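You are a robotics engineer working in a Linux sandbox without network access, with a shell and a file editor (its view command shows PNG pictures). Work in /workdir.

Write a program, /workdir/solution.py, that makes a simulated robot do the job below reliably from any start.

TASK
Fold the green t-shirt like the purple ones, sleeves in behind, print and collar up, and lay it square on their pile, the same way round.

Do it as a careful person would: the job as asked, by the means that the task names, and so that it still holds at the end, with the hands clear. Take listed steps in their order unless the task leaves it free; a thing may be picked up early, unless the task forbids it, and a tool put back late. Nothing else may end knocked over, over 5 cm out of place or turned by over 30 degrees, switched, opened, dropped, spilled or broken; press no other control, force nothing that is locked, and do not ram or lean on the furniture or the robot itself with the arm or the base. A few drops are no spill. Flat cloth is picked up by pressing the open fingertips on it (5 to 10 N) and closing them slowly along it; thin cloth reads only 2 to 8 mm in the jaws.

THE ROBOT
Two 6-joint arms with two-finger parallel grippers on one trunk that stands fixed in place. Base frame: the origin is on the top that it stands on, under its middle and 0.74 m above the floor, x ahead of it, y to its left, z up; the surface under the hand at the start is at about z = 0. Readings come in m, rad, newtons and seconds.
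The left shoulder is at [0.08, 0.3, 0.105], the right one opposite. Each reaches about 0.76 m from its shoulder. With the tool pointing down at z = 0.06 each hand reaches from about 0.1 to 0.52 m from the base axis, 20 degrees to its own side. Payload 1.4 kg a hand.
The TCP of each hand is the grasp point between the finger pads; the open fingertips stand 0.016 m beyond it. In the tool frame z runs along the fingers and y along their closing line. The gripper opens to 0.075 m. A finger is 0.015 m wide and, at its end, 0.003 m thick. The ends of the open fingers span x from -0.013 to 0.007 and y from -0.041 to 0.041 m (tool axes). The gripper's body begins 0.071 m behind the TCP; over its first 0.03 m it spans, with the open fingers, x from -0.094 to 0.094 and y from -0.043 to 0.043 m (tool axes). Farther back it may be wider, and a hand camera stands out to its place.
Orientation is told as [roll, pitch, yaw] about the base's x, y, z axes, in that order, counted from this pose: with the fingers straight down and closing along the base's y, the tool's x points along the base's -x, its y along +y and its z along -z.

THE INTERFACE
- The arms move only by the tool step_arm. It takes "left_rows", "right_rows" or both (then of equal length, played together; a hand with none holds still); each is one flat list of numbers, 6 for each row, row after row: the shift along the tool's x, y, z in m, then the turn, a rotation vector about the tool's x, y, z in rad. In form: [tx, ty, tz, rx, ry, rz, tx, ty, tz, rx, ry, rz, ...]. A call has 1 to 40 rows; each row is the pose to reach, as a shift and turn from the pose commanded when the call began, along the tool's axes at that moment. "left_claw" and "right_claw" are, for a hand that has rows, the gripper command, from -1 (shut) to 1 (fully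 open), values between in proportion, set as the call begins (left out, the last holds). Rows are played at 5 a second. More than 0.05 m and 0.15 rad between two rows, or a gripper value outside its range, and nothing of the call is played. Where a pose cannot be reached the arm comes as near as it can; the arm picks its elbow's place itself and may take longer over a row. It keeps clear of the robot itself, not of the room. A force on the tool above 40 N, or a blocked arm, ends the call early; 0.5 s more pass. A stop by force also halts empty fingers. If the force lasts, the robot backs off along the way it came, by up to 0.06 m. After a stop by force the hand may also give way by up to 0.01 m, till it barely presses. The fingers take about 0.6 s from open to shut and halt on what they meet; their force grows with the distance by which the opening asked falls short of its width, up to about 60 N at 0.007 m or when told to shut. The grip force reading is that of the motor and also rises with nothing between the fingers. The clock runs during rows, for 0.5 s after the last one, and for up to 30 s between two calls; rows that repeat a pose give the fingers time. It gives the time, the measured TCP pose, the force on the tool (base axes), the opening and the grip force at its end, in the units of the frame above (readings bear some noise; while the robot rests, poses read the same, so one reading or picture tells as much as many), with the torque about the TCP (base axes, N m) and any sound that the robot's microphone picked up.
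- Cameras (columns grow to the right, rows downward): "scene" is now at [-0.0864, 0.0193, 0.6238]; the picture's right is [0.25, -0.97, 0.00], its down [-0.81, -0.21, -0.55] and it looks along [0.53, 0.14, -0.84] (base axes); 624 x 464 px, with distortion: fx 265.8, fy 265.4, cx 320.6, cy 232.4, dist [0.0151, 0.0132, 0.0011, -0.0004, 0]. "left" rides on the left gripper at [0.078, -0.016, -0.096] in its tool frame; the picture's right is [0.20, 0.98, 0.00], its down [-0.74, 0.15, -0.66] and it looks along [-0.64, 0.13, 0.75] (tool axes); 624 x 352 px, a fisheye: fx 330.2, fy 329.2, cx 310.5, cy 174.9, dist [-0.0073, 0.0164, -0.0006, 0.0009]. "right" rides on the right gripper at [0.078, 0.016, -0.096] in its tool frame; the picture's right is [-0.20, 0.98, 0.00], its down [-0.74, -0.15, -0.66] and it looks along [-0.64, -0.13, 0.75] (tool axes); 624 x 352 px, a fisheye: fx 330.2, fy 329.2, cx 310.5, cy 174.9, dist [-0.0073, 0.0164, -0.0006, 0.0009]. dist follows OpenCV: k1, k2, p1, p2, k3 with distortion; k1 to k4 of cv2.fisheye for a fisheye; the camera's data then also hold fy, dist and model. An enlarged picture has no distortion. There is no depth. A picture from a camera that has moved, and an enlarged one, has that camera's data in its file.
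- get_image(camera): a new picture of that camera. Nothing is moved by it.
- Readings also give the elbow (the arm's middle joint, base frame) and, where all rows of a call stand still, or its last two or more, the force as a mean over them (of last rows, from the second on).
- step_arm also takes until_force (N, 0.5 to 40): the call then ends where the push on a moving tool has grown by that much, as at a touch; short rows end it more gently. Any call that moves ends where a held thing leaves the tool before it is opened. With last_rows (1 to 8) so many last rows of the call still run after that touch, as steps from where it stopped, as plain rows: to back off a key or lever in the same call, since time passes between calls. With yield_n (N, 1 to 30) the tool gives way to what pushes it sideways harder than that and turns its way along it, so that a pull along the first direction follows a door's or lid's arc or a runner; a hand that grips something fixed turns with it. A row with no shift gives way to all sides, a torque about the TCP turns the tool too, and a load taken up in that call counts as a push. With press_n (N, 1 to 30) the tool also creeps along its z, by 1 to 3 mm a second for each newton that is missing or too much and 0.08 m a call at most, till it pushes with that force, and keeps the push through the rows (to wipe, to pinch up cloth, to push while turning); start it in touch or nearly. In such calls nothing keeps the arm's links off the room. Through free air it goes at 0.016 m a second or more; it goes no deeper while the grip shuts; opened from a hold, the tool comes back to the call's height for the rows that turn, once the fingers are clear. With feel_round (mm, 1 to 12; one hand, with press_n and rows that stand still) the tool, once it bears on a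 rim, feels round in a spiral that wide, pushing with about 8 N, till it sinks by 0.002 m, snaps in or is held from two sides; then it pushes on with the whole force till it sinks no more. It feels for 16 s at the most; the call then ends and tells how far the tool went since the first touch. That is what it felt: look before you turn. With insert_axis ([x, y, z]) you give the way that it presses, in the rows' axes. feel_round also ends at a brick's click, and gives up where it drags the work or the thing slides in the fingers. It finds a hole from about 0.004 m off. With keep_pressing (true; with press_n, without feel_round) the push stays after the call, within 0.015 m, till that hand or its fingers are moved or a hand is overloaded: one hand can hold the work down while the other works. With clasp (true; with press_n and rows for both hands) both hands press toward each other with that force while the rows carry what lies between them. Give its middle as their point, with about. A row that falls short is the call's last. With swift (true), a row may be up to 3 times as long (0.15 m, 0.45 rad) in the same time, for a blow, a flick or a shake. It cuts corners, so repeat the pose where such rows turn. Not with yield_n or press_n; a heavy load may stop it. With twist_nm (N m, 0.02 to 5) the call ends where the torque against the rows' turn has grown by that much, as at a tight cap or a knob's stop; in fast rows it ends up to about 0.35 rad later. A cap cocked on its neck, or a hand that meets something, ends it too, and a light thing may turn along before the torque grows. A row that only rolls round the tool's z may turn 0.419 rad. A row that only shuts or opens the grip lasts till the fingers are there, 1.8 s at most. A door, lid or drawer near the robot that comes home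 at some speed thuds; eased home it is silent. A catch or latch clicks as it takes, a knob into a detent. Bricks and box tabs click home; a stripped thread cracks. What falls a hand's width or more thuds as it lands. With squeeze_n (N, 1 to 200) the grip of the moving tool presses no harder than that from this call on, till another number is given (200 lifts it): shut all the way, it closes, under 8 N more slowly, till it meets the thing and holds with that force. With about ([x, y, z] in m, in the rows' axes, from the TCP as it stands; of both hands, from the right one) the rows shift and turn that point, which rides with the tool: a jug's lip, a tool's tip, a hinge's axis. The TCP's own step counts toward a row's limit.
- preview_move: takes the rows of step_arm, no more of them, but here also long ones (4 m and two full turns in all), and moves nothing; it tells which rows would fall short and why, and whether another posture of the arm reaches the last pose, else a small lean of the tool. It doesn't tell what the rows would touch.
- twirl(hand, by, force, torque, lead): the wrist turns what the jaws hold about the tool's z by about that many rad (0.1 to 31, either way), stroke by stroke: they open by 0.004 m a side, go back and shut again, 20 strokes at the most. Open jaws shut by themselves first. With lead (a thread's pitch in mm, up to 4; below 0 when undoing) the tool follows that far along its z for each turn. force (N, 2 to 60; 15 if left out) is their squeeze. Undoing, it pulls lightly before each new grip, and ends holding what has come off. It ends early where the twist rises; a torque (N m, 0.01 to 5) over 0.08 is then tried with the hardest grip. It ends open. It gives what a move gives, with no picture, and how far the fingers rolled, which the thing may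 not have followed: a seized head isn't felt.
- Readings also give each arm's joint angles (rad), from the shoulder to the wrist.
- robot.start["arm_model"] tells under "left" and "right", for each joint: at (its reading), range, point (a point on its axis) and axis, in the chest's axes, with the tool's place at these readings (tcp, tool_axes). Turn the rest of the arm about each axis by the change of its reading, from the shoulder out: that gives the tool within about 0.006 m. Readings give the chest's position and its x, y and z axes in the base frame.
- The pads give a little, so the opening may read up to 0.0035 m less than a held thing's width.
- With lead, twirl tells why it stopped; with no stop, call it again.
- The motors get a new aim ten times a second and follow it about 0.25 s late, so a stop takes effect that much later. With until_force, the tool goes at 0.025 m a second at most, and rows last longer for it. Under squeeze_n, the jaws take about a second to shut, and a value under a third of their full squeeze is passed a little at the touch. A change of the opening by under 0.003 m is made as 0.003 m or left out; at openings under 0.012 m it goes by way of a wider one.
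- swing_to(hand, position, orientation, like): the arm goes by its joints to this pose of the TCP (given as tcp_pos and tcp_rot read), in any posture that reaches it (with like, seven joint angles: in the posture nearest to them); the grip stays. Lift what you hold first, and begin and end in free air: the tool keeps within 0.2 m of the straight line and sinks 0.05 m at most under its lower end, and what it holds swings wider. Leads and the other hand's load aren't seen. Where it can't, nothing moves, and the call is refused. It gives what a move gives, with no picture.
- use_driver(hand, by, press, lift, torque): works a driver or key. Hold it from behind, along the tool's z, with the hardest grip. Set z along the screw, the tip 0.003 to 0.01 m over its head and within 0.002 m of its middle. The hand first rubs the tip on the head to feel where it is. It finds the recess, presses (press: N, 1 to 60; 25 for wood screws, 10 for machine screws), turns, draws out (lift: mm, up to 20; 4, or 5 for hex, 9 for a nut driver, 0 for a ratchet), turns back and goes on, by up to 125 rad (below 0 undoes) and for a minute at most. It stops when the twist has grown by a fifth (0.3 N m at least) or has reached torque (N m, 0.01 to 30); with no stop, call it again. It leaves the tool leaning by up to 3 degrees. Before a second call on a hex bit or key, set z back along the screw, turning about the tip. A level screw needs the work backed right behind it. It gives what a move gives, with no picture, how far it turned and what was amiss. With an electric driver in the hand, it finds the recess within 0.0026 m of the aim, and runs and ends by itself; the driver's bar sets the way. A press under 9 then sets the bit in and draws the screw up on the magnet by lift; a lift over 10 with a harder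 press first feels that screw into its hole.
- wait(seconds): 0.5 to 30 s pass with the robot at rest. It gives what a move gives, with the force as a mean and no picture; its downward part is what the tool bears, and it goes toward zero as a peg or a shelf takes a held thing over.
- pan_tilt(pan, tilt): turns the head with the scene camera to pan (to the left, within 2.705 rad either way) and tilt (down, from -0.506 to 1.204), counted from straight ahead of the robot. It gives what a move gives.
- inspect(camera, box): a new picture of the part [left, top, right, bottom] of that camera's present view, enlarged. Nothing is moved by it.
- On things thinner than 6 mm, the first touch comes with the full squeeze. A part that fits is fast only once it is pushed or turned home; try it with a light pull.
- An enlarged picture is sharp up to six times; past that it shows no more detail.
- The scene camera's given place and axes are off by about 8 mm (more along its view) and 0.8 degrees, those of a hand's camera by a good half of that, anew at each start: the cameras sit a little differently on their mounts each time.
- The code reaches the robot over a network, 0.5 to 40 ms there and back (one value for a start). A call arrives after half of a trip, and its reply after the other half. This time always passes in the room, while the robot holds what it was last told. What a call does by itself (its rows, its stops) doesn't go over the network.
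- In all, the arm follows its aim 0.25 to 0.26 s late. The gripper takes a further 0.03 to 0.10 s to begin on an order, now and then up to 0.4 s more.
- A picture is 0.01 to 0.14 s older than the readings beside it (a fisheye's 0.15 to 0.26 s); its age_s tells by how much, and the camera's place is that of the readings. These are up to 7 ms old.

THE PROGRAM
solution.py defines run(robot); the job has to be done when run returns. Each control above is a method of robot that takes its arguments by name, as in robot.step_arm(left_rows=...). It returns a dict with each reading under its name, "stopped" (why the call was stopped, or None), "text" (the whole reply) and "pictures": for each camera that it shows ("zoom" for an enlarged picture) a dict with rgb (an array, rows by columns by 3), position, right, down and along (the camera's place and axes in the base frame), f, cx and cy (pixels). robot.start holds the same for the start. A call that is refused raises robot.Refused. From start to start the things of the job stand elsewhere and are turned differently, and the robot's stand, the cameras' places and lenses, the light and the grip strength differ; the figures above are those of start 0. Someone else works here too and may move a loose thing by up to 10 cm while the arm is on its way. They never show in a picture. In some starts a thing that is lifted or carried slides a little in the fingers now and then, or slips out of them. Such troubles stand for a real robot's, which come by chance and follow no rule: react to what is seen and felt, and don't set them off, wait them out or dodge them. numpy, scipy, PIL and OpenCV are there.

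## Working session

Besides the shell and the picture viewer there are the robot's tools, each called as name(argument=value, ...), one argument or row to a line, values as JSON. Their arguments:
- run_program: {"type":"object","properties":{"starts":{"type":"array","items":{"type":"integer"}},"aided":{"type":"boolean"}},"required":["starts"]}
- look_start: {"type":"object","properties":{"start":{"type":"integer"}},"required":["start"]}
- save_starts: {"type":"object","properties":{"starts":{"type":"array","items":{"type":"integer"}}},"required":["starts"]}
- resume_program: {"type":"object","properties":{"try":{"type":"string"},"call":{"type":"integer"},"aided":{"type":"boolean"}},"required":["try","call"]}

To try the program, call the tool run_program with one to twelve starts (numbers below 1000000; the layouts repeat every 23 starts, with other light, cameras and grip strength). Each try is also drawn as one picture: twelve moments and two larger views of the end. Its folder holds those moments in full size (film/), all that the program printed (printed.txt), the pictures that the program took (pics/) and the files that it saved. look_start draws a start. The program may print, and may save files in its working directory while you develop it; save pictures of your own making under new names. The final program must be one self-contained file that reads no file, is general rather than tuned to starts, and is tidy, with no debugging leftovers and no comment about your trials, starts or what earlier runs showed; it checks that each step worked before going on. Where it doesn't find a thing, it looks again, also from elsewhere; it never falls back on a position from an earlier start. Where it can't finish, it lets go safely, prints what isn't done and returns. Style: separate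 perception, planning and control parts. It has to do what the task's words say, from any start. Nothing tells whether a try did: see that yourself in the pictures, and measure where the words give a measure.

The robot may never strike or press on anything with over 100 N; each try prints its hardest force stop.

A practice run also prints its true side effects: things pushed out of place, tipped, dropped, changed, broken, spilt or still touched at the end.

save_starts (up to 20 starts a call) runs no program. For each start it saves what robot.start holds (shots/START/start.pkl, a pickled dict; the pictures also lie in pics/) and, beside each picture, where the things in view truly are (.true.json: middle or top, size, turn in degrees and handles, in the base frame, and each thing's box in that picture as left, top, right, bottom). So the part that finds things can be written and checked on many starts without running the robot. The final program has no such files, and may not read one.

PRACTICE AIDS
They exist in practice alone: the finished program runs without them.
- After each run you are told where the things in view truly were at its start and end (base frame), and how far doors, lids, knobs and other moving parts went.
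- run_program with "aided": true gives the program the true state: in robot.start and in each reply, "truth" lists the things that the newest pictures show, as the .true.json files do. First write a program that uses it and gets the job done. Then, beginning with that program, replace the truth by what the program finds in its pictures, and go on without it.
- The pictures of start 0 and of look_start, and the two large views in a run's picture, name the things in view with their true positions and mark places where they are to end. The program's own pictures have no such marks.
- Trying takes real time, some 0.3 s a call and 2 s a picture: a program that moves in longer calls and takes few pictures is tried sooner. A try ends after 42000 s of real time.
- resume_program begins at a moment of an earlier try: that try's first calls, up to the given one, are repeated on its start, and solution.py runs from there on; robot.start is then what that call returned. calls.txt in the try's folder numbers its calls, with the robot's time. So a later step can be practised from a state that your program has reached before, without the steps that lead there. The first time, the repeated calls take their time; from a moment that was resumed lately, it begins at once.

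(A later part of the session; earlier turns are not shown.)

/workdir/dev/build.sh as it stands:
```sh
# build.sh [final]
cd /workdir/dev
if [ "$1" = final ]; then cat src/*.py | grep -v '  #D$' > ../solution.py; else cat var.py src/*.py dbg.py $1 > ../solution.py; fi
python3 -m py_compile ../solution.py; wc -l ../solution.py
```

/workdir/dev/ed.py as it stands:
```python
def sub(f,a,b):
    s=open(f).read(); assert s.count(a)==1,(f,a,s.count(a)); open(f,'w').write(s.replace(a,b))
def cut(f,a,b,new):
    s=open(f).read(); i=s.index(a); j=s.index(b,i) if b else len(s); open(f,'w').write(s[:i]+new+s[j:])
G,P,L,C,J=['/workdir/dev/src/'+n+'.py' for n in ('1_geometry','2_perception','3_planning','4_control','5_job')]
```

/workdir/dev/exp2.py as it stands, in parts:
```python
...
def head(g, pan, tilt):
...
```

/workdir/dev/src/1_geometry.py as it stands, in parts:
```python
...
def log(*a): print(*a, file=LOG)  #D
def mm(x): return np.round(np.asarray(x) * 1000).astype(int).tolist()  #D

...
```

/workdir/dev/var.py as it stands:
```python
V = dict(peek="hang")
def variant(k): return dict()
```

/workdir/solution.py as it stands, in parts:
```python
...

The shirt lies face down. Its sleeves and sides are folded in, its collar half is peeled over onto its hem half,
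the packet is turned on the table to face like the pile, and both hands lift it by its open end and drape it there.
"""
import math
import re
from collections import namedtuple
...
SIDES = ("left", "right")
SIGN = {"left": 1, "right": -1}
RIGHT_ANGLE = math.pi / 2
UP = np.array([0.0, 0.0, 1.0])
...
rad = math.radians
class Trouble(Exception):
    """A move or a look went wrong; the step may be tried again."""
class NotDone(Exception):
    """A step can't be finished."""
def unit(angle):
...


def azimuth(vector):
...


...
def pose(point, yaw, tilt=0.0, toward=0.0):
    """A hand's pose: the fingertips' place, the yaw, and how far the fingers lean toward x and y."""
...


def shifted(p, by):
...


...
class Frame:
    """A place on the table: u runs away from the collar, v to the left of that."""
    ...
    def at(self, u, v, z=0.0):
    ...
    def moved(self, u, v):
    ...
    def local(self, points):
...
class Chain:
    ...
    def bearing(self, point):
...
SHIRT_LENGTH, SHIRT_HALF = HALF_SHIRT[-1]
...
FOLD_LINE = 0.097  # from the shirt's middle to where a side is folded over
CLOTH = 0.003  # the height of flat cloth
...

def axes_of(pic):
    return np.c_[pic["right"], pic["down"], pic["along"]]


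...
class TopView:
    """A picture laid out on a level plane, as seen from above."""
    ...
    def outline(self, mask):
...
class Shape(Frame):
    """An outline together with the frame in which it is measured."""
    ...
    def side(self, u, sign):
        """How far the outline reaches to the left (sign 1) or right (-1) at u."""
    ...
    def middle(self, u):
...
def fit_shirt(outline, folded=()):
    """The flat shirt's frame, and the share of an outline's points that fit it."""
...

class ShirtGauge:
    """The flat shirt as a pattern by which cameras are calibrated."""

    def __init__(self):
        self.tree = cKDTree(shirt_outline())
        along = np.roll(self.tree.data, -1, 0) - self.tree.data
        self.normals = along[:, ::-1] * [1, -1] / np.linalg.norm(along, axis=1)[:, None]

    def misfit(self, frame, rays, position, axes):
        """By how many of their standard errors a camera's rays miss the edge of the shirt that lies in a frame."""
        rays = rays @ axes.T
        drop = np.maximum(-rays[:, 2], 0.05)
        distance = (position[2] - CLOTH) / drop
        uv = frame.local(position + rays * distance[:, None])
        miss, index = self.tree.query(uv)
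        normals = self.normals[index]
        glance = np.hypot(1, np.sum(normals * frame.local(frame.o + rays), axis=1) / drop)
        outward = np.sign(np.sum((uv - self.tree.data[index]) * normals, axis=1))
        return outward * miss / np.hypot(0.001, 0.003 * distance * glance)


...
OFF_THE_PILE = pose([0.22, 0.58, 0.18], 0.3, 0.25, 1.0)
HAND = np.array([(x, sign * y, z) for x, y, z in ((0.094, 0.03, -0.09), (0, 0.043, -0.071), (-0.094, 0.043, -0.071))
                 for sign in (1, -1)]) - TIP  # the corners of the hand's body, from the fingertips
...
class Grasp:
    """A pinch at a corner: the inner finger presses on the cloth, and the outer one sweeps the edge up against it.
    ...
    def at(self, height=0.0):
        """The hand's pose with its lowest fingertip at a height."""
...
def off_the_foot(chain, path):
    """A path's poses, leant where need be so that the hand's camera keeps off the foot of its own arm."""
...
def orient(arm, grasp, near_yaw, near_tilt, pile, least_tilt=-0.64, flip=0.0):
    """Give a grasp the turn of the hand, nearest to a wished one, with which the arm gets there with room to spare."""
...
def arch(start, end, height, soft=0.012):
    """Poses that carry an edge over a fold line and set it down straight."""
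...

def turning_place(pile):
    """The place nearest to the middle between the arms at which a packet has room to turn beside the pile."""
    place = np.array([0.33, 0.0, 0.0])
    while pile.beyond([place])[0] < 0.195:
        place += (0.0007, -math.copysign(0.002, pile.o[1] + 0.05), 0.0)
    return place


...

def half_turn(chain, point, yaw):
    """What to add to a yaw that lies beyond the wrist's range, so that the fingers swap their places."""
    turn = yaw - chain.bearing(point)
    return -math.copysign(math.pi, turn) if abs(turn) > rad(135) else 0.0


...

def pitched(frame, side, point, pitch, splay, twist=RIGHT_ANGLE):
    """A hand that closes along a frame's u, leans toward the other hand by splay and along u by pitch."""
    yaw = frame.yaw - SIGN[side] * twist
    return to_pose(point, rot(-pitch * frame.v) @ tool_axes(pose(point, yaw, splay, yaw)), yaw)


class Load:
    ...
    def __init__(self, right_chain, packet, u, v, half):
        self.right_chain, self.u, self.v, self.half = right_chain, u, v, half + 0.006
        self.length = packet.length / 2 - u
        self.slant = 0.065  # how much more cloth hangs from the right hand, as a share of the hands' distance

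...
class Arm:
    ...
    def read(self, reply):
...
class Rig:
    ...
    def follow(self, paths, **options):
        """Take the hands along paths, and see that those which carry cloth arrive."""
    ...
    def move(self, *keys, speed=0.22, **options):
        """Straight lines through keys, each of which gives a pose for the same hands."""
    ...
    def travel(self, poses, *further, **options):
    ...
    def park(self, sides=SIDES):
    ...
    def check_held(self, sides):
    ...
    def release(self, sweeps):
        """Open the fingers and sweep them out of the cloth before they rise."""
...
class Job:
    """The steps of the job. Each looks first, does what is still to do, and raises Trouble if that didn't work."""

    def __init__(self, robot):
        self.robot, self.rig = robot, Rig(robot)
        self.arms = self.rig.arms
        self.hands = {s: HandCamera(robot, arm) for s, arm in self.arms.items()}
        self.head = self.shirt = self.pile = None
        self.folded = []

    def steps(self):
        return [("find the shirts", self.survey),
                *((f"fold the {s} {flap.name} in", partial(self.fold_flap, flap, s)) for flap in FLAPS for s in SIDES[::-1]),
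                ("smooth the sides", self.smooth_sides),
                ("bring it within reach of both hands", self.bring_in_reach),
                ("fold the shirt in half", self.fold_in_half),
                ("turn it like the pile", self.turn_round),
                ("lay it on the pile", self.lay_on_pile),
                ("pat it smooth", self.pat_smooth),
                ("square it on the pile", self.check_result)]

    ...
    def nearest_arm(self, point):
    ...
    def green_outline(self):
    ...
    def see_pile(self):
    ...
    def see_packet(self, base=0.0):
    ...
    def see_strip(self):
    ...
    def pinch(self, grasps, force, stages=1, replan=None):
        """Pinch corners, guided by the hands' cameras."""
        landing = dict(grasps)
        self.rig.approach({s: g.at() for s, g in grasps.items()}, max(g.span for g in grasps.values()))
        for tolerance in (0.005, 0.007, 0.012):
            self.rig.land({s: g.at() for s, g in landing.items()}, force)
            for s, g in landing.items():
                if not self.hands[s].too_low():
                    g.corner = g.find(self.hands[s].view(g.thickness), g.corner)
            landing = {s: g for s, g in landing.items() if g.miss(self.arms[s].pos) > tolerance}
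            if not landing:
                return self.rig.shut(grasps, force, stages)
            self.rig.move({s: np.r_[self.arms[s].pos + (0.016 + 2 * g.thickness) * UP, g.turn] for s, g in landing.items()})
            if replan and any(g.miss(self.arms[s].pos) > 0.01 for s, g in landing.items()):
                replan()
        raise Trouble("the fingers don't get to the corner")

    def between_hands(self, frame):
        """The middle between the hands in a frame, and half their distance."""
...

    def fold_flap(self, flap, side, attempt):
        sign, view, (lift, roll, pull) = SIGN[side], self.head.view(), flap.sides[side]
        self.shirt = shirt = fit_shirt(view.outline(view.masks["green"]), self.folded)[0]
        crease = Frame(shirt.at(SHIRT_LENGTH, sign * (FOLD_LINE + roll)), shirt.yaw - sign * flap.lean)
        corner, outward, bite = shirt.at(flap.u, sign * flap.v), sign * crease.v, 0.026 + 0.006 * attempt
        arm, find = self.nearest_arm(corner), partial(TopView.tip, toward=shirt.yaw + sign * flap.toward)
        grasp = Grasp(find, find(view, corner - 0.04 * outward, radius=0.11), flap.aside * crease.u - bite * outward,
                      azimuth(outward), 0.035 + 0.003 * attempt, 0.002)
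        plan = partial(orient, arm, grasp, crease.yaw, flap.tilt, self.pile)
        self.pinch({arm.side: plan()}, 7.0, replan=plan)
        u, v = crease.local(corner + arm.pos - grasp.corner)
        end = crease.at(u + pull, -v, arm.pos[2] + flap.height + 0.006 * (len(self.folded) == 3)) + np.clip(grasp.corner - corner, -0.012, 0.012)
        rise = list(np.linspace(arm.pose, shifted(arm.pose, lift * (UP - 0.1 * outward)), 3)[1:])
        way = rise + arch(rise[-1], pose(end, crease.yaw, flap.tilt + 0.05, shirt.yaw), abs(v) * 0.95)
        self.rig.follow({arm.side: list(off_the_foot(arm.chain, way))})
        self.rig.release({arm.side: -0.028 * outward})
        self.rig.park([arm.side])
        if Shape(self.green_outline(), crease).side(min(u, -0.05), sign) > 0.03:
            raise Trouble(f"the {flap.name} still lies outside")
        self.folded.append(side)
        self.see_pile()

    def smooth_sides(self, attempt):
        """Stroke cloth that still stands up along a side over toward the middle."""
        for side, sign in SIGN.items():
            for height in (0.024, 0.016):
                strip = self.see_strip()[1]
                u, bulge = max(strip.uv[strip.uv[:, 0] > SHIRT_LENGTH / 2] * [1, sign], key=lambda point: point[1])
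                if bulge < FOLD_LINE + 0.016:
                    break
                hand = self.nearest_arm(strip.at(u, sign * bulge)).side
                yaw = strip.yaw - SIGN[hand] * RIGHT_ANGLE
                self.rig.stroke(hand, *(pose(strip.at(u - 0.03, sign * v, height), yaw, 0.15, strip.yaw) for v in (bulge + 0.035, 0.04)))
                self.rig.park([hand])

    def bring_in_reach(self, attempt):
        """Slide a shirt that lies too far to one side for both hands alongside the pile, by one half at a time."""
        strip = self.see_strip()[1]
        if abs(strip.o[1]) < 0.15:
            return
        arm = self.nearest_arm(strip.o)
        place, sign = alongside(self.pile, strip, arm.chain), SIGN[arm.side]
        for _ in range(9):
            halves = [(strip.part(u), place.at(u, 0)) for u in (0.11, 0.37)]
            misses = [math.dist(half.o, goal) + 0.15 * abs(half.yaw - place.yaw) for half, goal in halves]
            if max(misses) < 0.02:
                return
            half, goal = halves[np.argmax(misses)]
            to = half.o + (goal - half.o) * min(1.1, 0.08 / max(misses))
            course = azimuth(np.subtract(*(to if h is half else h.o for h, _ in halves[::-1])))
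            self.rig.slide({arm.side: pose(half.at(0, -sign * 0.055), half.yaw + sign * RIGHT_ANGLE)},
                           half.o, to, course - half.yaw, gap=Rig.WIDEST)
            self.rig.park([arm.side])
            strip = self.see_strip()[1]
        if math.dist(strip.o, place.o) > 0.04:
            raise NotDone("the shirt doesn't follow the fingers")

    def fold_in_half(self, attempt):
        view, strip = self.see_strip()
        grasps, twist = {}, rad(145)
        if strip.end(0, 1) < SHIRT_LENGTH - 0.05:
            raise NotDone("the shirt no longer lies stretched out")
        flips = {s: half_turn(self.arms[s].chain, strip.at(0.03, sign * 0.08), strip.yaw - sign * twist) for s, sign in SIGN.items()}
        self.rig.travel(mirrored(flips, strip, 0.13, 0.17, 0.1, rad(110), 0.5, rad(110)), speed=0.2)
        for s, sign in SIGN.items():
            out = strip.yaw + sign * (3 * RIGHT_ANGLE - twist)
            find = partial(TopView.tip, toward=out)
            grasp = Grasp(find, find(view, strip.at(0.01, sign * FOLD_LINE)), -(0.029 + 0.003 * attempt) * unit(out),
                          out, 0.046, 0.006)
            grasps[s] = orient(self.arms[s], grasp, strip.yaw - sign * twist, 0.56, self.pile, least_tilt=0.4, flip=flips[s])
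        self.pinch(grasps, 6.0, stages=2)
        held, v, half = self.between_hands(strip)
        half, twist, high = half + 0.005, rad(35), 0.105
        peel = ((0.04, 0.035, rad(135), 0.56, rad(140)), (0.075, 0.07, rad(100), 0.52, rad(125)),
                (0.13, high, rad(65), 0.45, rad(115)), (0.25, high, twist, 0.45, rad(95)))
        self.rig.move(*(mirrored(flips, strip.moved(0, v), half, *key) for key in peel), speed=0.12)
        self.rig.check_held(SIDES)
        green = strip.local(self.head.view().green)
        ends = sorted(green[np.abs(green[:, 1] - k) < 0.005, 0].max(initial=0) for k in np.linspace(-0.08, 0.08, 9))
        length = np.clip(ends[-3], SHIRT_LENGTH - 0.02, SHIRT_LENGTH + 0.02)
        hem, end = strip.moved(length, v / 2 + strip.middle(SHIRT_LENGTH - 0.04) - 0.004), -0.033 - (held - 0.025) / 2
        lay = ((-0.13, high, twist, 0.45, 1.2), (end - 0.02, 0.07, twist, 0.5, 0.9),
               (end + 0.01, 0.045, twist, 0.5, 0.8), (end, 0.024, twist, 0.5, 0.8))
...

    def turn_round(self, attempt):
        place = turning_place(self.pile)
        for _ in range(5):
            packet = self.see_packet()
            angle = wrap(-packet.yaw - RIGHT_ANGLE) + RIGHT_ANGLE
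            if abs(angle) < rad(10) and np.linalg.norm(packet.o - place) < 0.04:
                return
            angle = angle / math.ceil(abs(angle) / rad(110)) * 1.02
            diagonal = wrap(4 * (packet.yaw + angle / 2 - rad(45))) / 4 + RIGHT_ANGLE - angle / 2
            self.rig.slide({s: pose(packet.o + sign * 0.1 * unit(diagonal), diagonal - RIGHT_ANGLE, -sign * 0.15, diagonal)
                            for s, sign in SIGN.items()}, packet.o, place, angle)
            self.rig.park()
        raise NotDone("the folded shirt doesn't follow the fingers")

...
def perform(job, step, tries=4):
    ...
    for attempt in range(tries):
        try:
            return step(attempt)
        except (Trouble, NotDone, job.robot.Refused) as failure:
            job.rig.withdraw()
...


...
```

```bash
cd /workdir/dev; python3 - <<'E'
from ed import *
# ---- planning: move the fold geometry out of the job
sub(L,'''def turning_place(''','''class FlapFold:
    """How one flap of the flat shirt is pinched and carried over."""

    def __init__(self, shirt, flap, side):
        self.shirt, self.flap, self.sign = shirt, flap, SIGN[side]
        self.lift, roll, self.pull = flap.sides[side]
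        self.crease = Frame(shirt.at(SHIRT_LENGTH, self.sign * (FOLD_LINE + roll)), shirt.yaw - self.sign * flap.lean)
        self.corner, self.outward = shirt.at(flap.u, self.sign * flap.v), self.sign * self.crease.v

    def grasp(self, view, attempt):
        find = partial(TopView.tip, toward=self.shirt.yaw + self.sign * self.flap.toward)
        inset = self.flap.aside * self.crease.u - (0.026 + 0.006 * attempt) * self.outward
        return Grasp(find, find(view, self.corner - 0.04 * self.outward, radius=0.11), inset,
                     azimuth(self.outward), 0.035 + 0.003 * attempt, 0.002)

    def path(self, start, seen_corner, underlay):
        """From a pose that holds the corner to its mirror image, which lies on cloth of a thickness."""
        u, v = self.crease.local(self.corner + start[:3] - seen_corner)
        end = self.crease.at(u + self.pull, -v, start[2] + self.flap.height + underlay)
        end += np.clip(seen_corner - self.corner, -0.012, 0.012)
        rise = list(np.linspace(start, shifted(start, self.lift * (UP - 0.1 * self.outward)), 3)[1:])
        return rise + arch(rise[-1], pose(end, self.crease.yaw, self.flap.tilt + 0.05, self.shirt.yaw), 0.95 * abs(v))

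    def done(self, outline):
        u = self.crease.local(self.corner)[0]
        return Shape(outline, self.crease).side(min(u, -0.05), self.sign) < 0.03


def turning_place(''')
cut(J,'    def fold_flap(','    def smooth_sides','''    def fold_flap(self, flap, side, attempt):
        view = self.head.view()
        self.shirt = fit_shirt(view.outline(view.masks["green"]), self.folded)[0]
        log("SHIRT", mm(self.shirt.o), "%.1f" % math.degrees(self.shirt.yaw))  #D
        fold = FlapFold(self.shirt, flap, side)
        arm, grasp = self.nearest_arm(fold.corner), fold.grasp(view, attempt)
        plan = partial(orient, arm, grasp, fold.crease.yaw, flap.tilt, self.pile)
        self.pinch({arm.side: plan()}, 7.0, replan=plan)
        on_other_sleeve = len(self.folded) == 3
        path = fold.path(arm.pose, grasp.corner, 2 * CLOTH * on_other_sleeve)
        self.rig.follow({arm.side: list(off_the_foot(arm.chain, path))})
        self.rig.release({arm.side: -0.028 * fold.outward})
        self.rig.park([arm.side])
        if not fold.done(self.green_outline()):
            raise Trouble(f"the {flap.name} still lies outside")
        self.see_pile()
        self.folded.append(side)

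''')
cut(L,'def half_turn(','def pitched(','''class HalfFold:
    """How both hands pinch the strip's shoulders, peel them up and lay them on its hem."""
    FIRST_TWIST, LAST_TWIST, HEIGHT = rad(145), rad(35), 0.105

    def __init__(self, strip, arms):
        self.strip, self.arms = strip, arms
        self.flips = {}  # half a turn for a hand whose wrist doesn't twist that far
        for s, sign in SIGN.items():
            turn = strip.yaw - sign * self.FIRST_TWIST - arms[s].chain.bearing(strip.at(0.03, sign * 0.08))
            self.flips[s] = -math.copysign(math.pi, turn) if abs(turn) > rad(135) else 0.0

    def hands(self, frame, half, u, z, twist, tilt, inward):
        """Both hands across a frame, each the mirror image of the other: twisted and leaning toward the middle."""
        return {s: pose(frame.at(u, sign * half, z), frame.yaw - sign * twist + self.flips[s],
                        tilt, frame.yaw - sign * inward) for s, sign in SIGN.items()}

    def ready(self):
        return self.hands(self.strip, 0.13, 0.17, 0.1, rad(110), 0.5, rad(110))

    def grasp(self, side, view, pile, attempt):
        strip, sign = self.strip, SIGN[side]
        yaw = strip.yaw - sign * self.FIRST_TWIST
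        out = yaw - sign * RIGHT_ANGLE
        find, bite = partial(TopView.tip, toward=out), 0.029 + 0.003 * attempt
        grasp = Grasp(find, find(view, strip.at(0.01, sign * FOLD_LINE)), -bite * unit(out), out, 0.046, 0.006)
        return orient(self.arms[side], grasp, yaw, 0.56, pile, least_tilt=0.4, flip=self.flips[side])

    def peel(self, v, half):
        keys = ((0.04, 0.035, rad(135), 0.56, rad(140)), (0.075, 0.07, rad(100), 0.52, rad(125)),
                (0.13, self.HEIGHT, rad(65), 0.45, rad(115)), (0.25, self.HEIGHT, self.LAST_TWIST, 0.45, rad(95)))
        return [self.hands(self.strip.moved(0, v), half + TAUT, *key) for key in keys]

    def lay(self, hem, held, v, half):
        """For hands that took the strip at (held, v), twice half apart."""
        frame, end = hem.moved(0, v / 2 - 0.004), -0.02 - held / 2
        keys = ((-0.13, self.HEIGHT, 0.45, 1.2), (end - 0.02, 0.07, 0.5, 0.9),
                (end + 0.01, 0.045, 0.5, 0.8), (end, 0.024, 0.5, 0.8))
        return [self.hands(frame, half + TAUT, u, z, self.LAST_TWIST, *lean) for u, z, *lean in keys]

    def sweeps(self):
        return {s: 0.025 * unit(self.strip.yaw + sign * (RIGHT_ANGLE - self.LAST_TWIST)) for s, sign in SIGN.items()}


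''')
sub(L,'HAND = np.array([','TAUT = 0.005  # by how much each of two hands pulls the cloth between them\nHAND = np.array([')
sub(L,'half + 0.006','half + TAUT')
cut(J,'    def fold_in_half(','    def turn_round','''    def fold_in_half(self, attempt):
        view, strip = self.see_strip()
        if strip.end(0, 1) < SHIRT_LENGTH - 0.05:
            raise NotDone("the shirt no longer lies stretched out")
        fold = HalfFold(strip, self.arms)
        self.rig.travel(fold.ready(), speed=0.2)
        self.pinch({s: fold.grasp(s, view, self.pile, attempt) for s in SIDES}, 6.0, stages=2)
        held, v, half = self.between_hands(strip)
        log("SPAN", mm([held, v, half]))  #D
        self.rig.move(*fold.peel(v, half), speed=0.12)
        self.rig.check_held(SIDES)
        self.rig.move(*fold.lay(find_hem(self.head.view(), strip), held, v, half), speed=0.15)
        self.rig.release(fold.sweeps())
        self.rig.park()
        if self.see_packet().length > SHIRT_LENGTH / 2 + 0.05:
            raise NotDone("the collar didn't come to lie on the hem")

''')
sub(P,'class ShirtGauge:','''def find_hem(view, strip):
    """The middle of a strip's hem, which may have slid along it and be partly hidden."""
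    u, v = strip.local(view.green).T
    ends = sorted(u[np.abs(v - across) < 0.005].max(initial=0) for across in np.linspace(-0.08, 0.08, 9))
    return strip.moved(np.clip(ends[-3], SHIRT_LENGTH - 0.02, SHIRT_LENGTH + 0.02), strip.middle(SHIRT_LENGTH - 0.04))


class ShirtGauge:''')
sub(J,'''        return [("find the shirts", self.survey),
                *((f"fold the {s} {flap.name} in", partial(self.fold_flap, flap, s)) for flap in FLAPS for s in SIDES[::-1]),
''','''        return [("find the shirts", self.survey),
                *((f"fold the {s} {flap.name} in", partial(self.fold_flap, flap, s))
                  for flap in FLAPS for s in SIDES[::-1]),
''')
sub(J,'''            self.rig.move({s: np.r_[self.arms[s].pos + (0.016 + 2 * g.thickness) * UP, g.turn] for s, g in landing.items()})''','''            self.rig.move({s: np.r_[self.arms[s].pos + (0.016 + 2 * g.thickness) * UP, g.turn]
                           for s, g in landing.items()})''')
sub(J,''' yaw, 0.15, strip.yaw) for v in (bulge + 0.035, 0.04)))''',''' yaw, 0.15, strip.yaw)
                                        for v in (bulge + 0.035, 0.04)))''')
sub(J,'''            course = azimuth(np.subtract(*(to if h is half else h.o for h, _ in halves[::-1])))
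''','''            collar_half, hem_half = (to if h is half else h.o for h, _ in halves)
''')
sub(J,'course - half.yaw','azimuth(hem_half - collar_half) - half.yaw')
sub(J,'''        except (Trouble, NotDone, job.robot.Refused) as failure:''','''        except (Trouble, NotDone, job.robot.Refused, *NOTHING_TO_MEASURE) as failure:''')
sub(P,'''

def axes_of(pic):''','''NOTHING_TO_MEASURE = (ValueError, IndexError)  # what numpy raises where a picture shows none of the cloth asked for


def axes_of(pic):''')
sub(P,"colour\n\nNOTHING","colour\nNOTHING") if "colour\n\nNOTHING" in open(P).read() else None
sub(J,'"""The steps of the job. Each looks first, does what is still to do, and raises Trouble if that didn\'t work."""','"""The job\'s steps. Each looks first, does what is still to do, and raises Trouble if that didn\'t work."""')
cut(G,'The shirt lies face down.','"""\nimport math','''The shirt lies face down. Its hem corners and sleeves are folded in, and its collar half is peeled over onto its hem
half. The packet is turned on the table to face like the pile; both hands lift it by its open end and drape it there,
and one pats it smooth.
''')
E
bash build.sh final; awk 'length>120{print FNR": "$0}' ../solution.py; grep -n -B2 -A3 "^NOTHING" ../solution.py | cut -c1-60; sed -n '/    def lay_on_pile/,$p' ../solution.py
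```

```text
1308 ../solution.py
300:         """The place on the near end of green cloth, which runs along an azimuth, at a distance from its left (sign 1) or right side."""
362:     """Points along the flat shirt's outline; a side is named once with its hem's corner folded in, twice with its sleeve too."""
467:                                                       pic["position"] + x[:3], rot(x[3:6]) @ axes_of(pic)), self.SPREAD)[:6]
522:         """The fingertips in the hand's axes and as pixels: what is darker in one of two pictures with different openings."""
630:         grasp.turn = to_pose(grasp.corner, outer_finger_lower @ tool_axes(pose(grasp.corner, yaw + flip, tilt, yaw)), yaw + flip)[3:]
647:     over = np.outer((1 - pointed * c) / 2, (end - start)[:3] + soft * UP) + np.outer((height - soft / 2) * pointed * s, UP)
817:         bearing, radius, *rest = np.mean([np.r_[self.chain.bearing(p), self.chain.radius(p), p[2:]] for p in (self.pose, goal)], axis=0)
1182:             self.rig.slide({s: pose(packet.o + sign * 0.1 * unit(diagonal), diagonal - RIGHT_ANGLE, -sign * 0.15, diagonal)
1238:         steep, sloping, flat = ((1.2, 0.3), (1.2, 0.85)), ((1.0, 0.2, twist), (1.1, 0.85)), ((0.5, 0.12, twist), (0.85, 0.85))
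1258:             return {"left": pitched(pile, "left", left - 0.04 * share * pile.u + height * UP, 0.5 - 0.3 * share, 0.12, twist),
180-PILE_TOP = 0.042
181-GREEN = np.array([0.25, 0.443, 0.307])  # the shares of 
182:NOTHING_TO_MEASURE = (ValueError, IndexError)  # what nu
183-
184-
185-def axes_of(pic):
    def lay_on_pile(self, attempt):
        packet = self.see_packet()
        if attempt and np.linalg.norm(packet.o - self.pile.o) < 0.1:
            return
        if np.abs(packet.size - self.pile.size).max() > 0.05:
            raise NotDone("the shirt has come unfolded")
        if attempt:
            self.turn_round(attempt)
            packet = self.see_packet()
        self.see_pile()
        self.take_packet(packet, attempt)
        load = Load(self.arms["right"].chain, packet, *self.between_hands(packet))
        self.hoist(packet, load)
        self.drape(load)

    def take_packet(self, packet, attempt):
        """Pinch shoulder and hem together at both corners of the packet's open end."""
        top_short = np.clip(packet.logo[0] - PRINT_TO_NECK + packet.length / 2 - 0.014, 0.0, 0.012)
        bite, view = 0.044 + max(top_short, 0.006 * attempt), self.head.view(0.006)
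        cloth = Shape(view.green, packet)
        for s in SIDES[::-1]:
            sign = SIGN[s]
            side, hem = (cloth.side(u - packet.length / 2, sign) for u in (0.04, 0.006))
            v = min(side - 0.022, np.clip(hem - 0.018 - 0.008 * attempt, 0.068, 0.078))
            find = partial(TopView.corner, yaw=packet.yaw, sign=sign, inward=side - v)
            corner = find(view, packet.at(-packet.length / 2, sign * v))
            grasp = Grasp(find, corner, bite * packet.u, packet.yaw + math.pi, bite + 0.012, 0.005)
            grasp.turn = pitched(packet, s, corner, Load.PITCH, 0.15)[3:]
            self.pinch({s: grasp}, 7.0, stages=3)
            if s == "right":
                self.rig.move({s: pitched(packet, s, self.arms[s].pos + 0.012 * UP, Load.PITCH, 0.6)})

    def hoist(self, packet, load):
        """Lift the open end a little, see that all is well, and then lift it till the packet hangs."""
        upright, leaning = ((load.PITCH, 0.25), (load.PITCH, 0.5)), ((0.6, 0.25), (0.6, 0.55))
        key = partial(load.hands, packet.moved(load.u, 0))
        self.rig.move(key(0.01, 0.06, *upright), speed=0.12)
        green, view = self.head.view().green, self.head.view(0.03)
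        hem_missed = np.percentile(packet.local(green)[:, 0], 0.3) < 0.028 - packet.length / 2
        pile_moved = np.sum(self.pile.beyond(view.xy[view.masks["purple"]]) > 0.03) * view.cell ** 2 > 0.001
        if hem_missed or pile_moved:
            self.rig.move(key(-0.01, 0.022, *upright), speed=0.1)
            self.rig.release({s: -0.035 * packet.u for s in SIDES})
            raise Trouble("the hem stayed on the table" if hem_missed else "the pile was moved")
        self.rig.move(key(0.07, 0.15, *upright), key(0.17, PILE_TOP + load.length + 0.04, *leaning), speed=0.15)
        self.rig.rest(1.0)
        self.rig.check_held(SIDES)

    def drape(self, load):
        """Set the hanging fold down at the pile's far edge, and draw the held end to the near edge."""
        low, twist = PILE_TOP + 0.022, rad(70)
        steep, sloping, flat = ((1.2, 0.3), (1.2, 0.85)), ((1.0, 0.2, twist), (1.1, 0.85)), ((0.5, 0.12, twist), (0.85, 0.85))
        for tries_left in (2, 1, 0):
            pile, high, far, near = self.pile, PILE_TOP + load.length, 0.105, 0.11 - load.length
            key = partial(load.hands, pile)
            midway = key((far + near) / 2, (high + low) / 2 + 0.02, *sloping)
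            self.rig.move(key(0.02, high + 0.04, *steep), key(far, high + 0.025, *steep), speed=0.15)
            self.rig.move(key(far, high - 0.025, *steep), speed=0.1)
            self.rig.move(midway, key(near + 0.008, low + 0.03, *flat), key(near, low, *flat), speed=0.12)
            self.rig.check_held(SIDES)
            end, stray = self.far_end(load)
            if abs(stray) < 0.006 or not tries_left:
                break
            self.rig.move(midway, key(far - 0.02, high, *steep), speed=0.12)
            load.slant += np.clip(stray / (load.length - 0.02), -0.1, 0.1)
        back = max(end - 0.12, 0.6 * (0.11 - end))
        if back > 0.004:
            self.rig.move(key(near - min(back, 0.02), low, *flat), speed=0.05)
        left, right = (np.r_[self.arms[s].pos[:2], low] for s in SIDES)

        def swept(share, height):
            return {"left": pitched(pile, "left", left - 0.04 * share * pile.u + height * UP, 0.5 - 0.3 * share, 0.12, twist),
                    "right": pitched(pile, "right", right - share * (0.035 * pile.u + 0.02 * pile.v) + height * UP,
                                     0.85 - 0.3 * share, 0.85)}

        self.rig.move(swept(0.1, 0.0), gap=0.024, squeeze_n=200)
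        self.rig.move(swept(1.0, 0.0), swept(1.2, 0.03), swept(1.0, 0.08), speed=0.12)
        self.rig.move({"right": pose([0.35, pile.o[1] - 0.4, 0.16], 1.0, 0.5, 0.7)})

    def far_end(self, load):
        """Where the middle of the held shirt's far end lies on the pile; in its place if that can't be seen."""
        with suppress(Trouble):
            laid = Shape(self.head.footprint("green", PILE_TOP + 0.004, PILE_TOP + 0.02)[0], self.pile)
            end = np.mean([laid.end(v, 1) for v in (0.06, 0.0, -0.06)])
            unhidden = [u for u in end - np.array([0.04, 0.06, 0.08]) if laid.side(u, 1) + laid.side(u, -1) > 0.17]
            return end, np.mean([laid.middle(u) for u in unhidden] or 0.0)
        return self.pile.length / 2, 0.0

    def pat_smooth(self, attempt):
        self.rig.parks["left"] = OFF_THE_PILE
        self.rig.park()
        self.rig.pat("left", pats(self.see_packet(PILE_TOP), PILE_TOP + 0.005))
        self.rig.park(["left"])

    def check_result(self, attempt):
        packet = self.see_packet(PILE_TOP)
        off = np.abs(self.pile.local(packet.corners()) - self.pile.local(self.pile.corners())).max()
        if off > 0.025 or np.abs(packet.size - self.pile.size).max() > 0.025 or packet.sticks_out > 0.015:
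            raise NotDone(f"its corners lie up to {off * 100:.1f} cm off the pile's, "
                          f"and cloth sticks out by {packet.sticks_out * 100:.1f} cm")


def perform(job, step, tries=4):
    """Do a step, again after trouble; gives None, or why it couldn't be done."""
    for attempt in range(tries):
        try:
            return step(attempt)
        except (Trouble, NotDone, job.robot.Refused, *NOTHING_TO_MEASURE) as failure:
            job.rig.withdraw()
            if isinstance(failure, NotDone) or attempt == tries - 1:
                return failure


def run(robot):
    job = Job(robot)
    steps = job.steps()
    for k, (_, step) in enumerate(steps):
        failure = perform(job, step)
        if failure:
            print(f"Not done: {'; '.join(name for name, _ in steps[k:])} ({failure}).")
            return
    print("The green shirt lies folded on the pile.")
```

```bash
cd /workdir; cat build.sh; wc -l dev/src/*; awk 'length>120 {print FILENAME": "FNR": "length}' dev/src/*.py; cat dev/ed.py
```

```text
  173 dev/src/1_geometry.py
  387 dev/src/2_perception.py
  231 dev/src/3_planning.py
  219 dev/src/4_control.py
  332 dev/src/5_job.py
 1342 total
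dev/src/2_perception.py: 130: 136
dev/src/2_perception.py: 192: 129
dev/src/2_perception.py: 299: 124
dev/src/2_perception.py: 318: 144
dev/src/2_perception.py: 357: 125
dev/src/3_planning.py: 78: 133
dev/src/3_planning.py: 86: 125
dev/src/3_planning.py: 96: 123
dev/src/4_control.py: 35: 136
dev/src/4_control.py: 105: 144
dev/src/4_control.py: 167: 156
dev/src/5_job.py: 44: 132
dev/src/5_job.py: 99: 212
dev/src/5_job.py: 156: 138
dev/src/5_job.py: 196: 123
dev/src/5_job.py: 257: 126
dev/src/5_job.py: 277: 126
dev/src/5_job.py: 289: 223
dev/src/5_job.py: 306: 170
def sub(f,a,b):
    s=open(f).read(); assert s.count(a)==1,(f,a,s.count(a)); open(f,'w').write(s.replace(a,b))
def cut(f,a,b,new):
    s=open(f).read(); i=s.index(a); j=s.index(b,i) if b else len(s); open(f,'w').write(s[:i]+new+s[j:])
G,P,L,C,J=['/workdir/dev/src/'+n+'.py' for n in ('1_geometry','2_perception','3_planning','4_control','5_job')]cat: build.sh: No such file or directory
```

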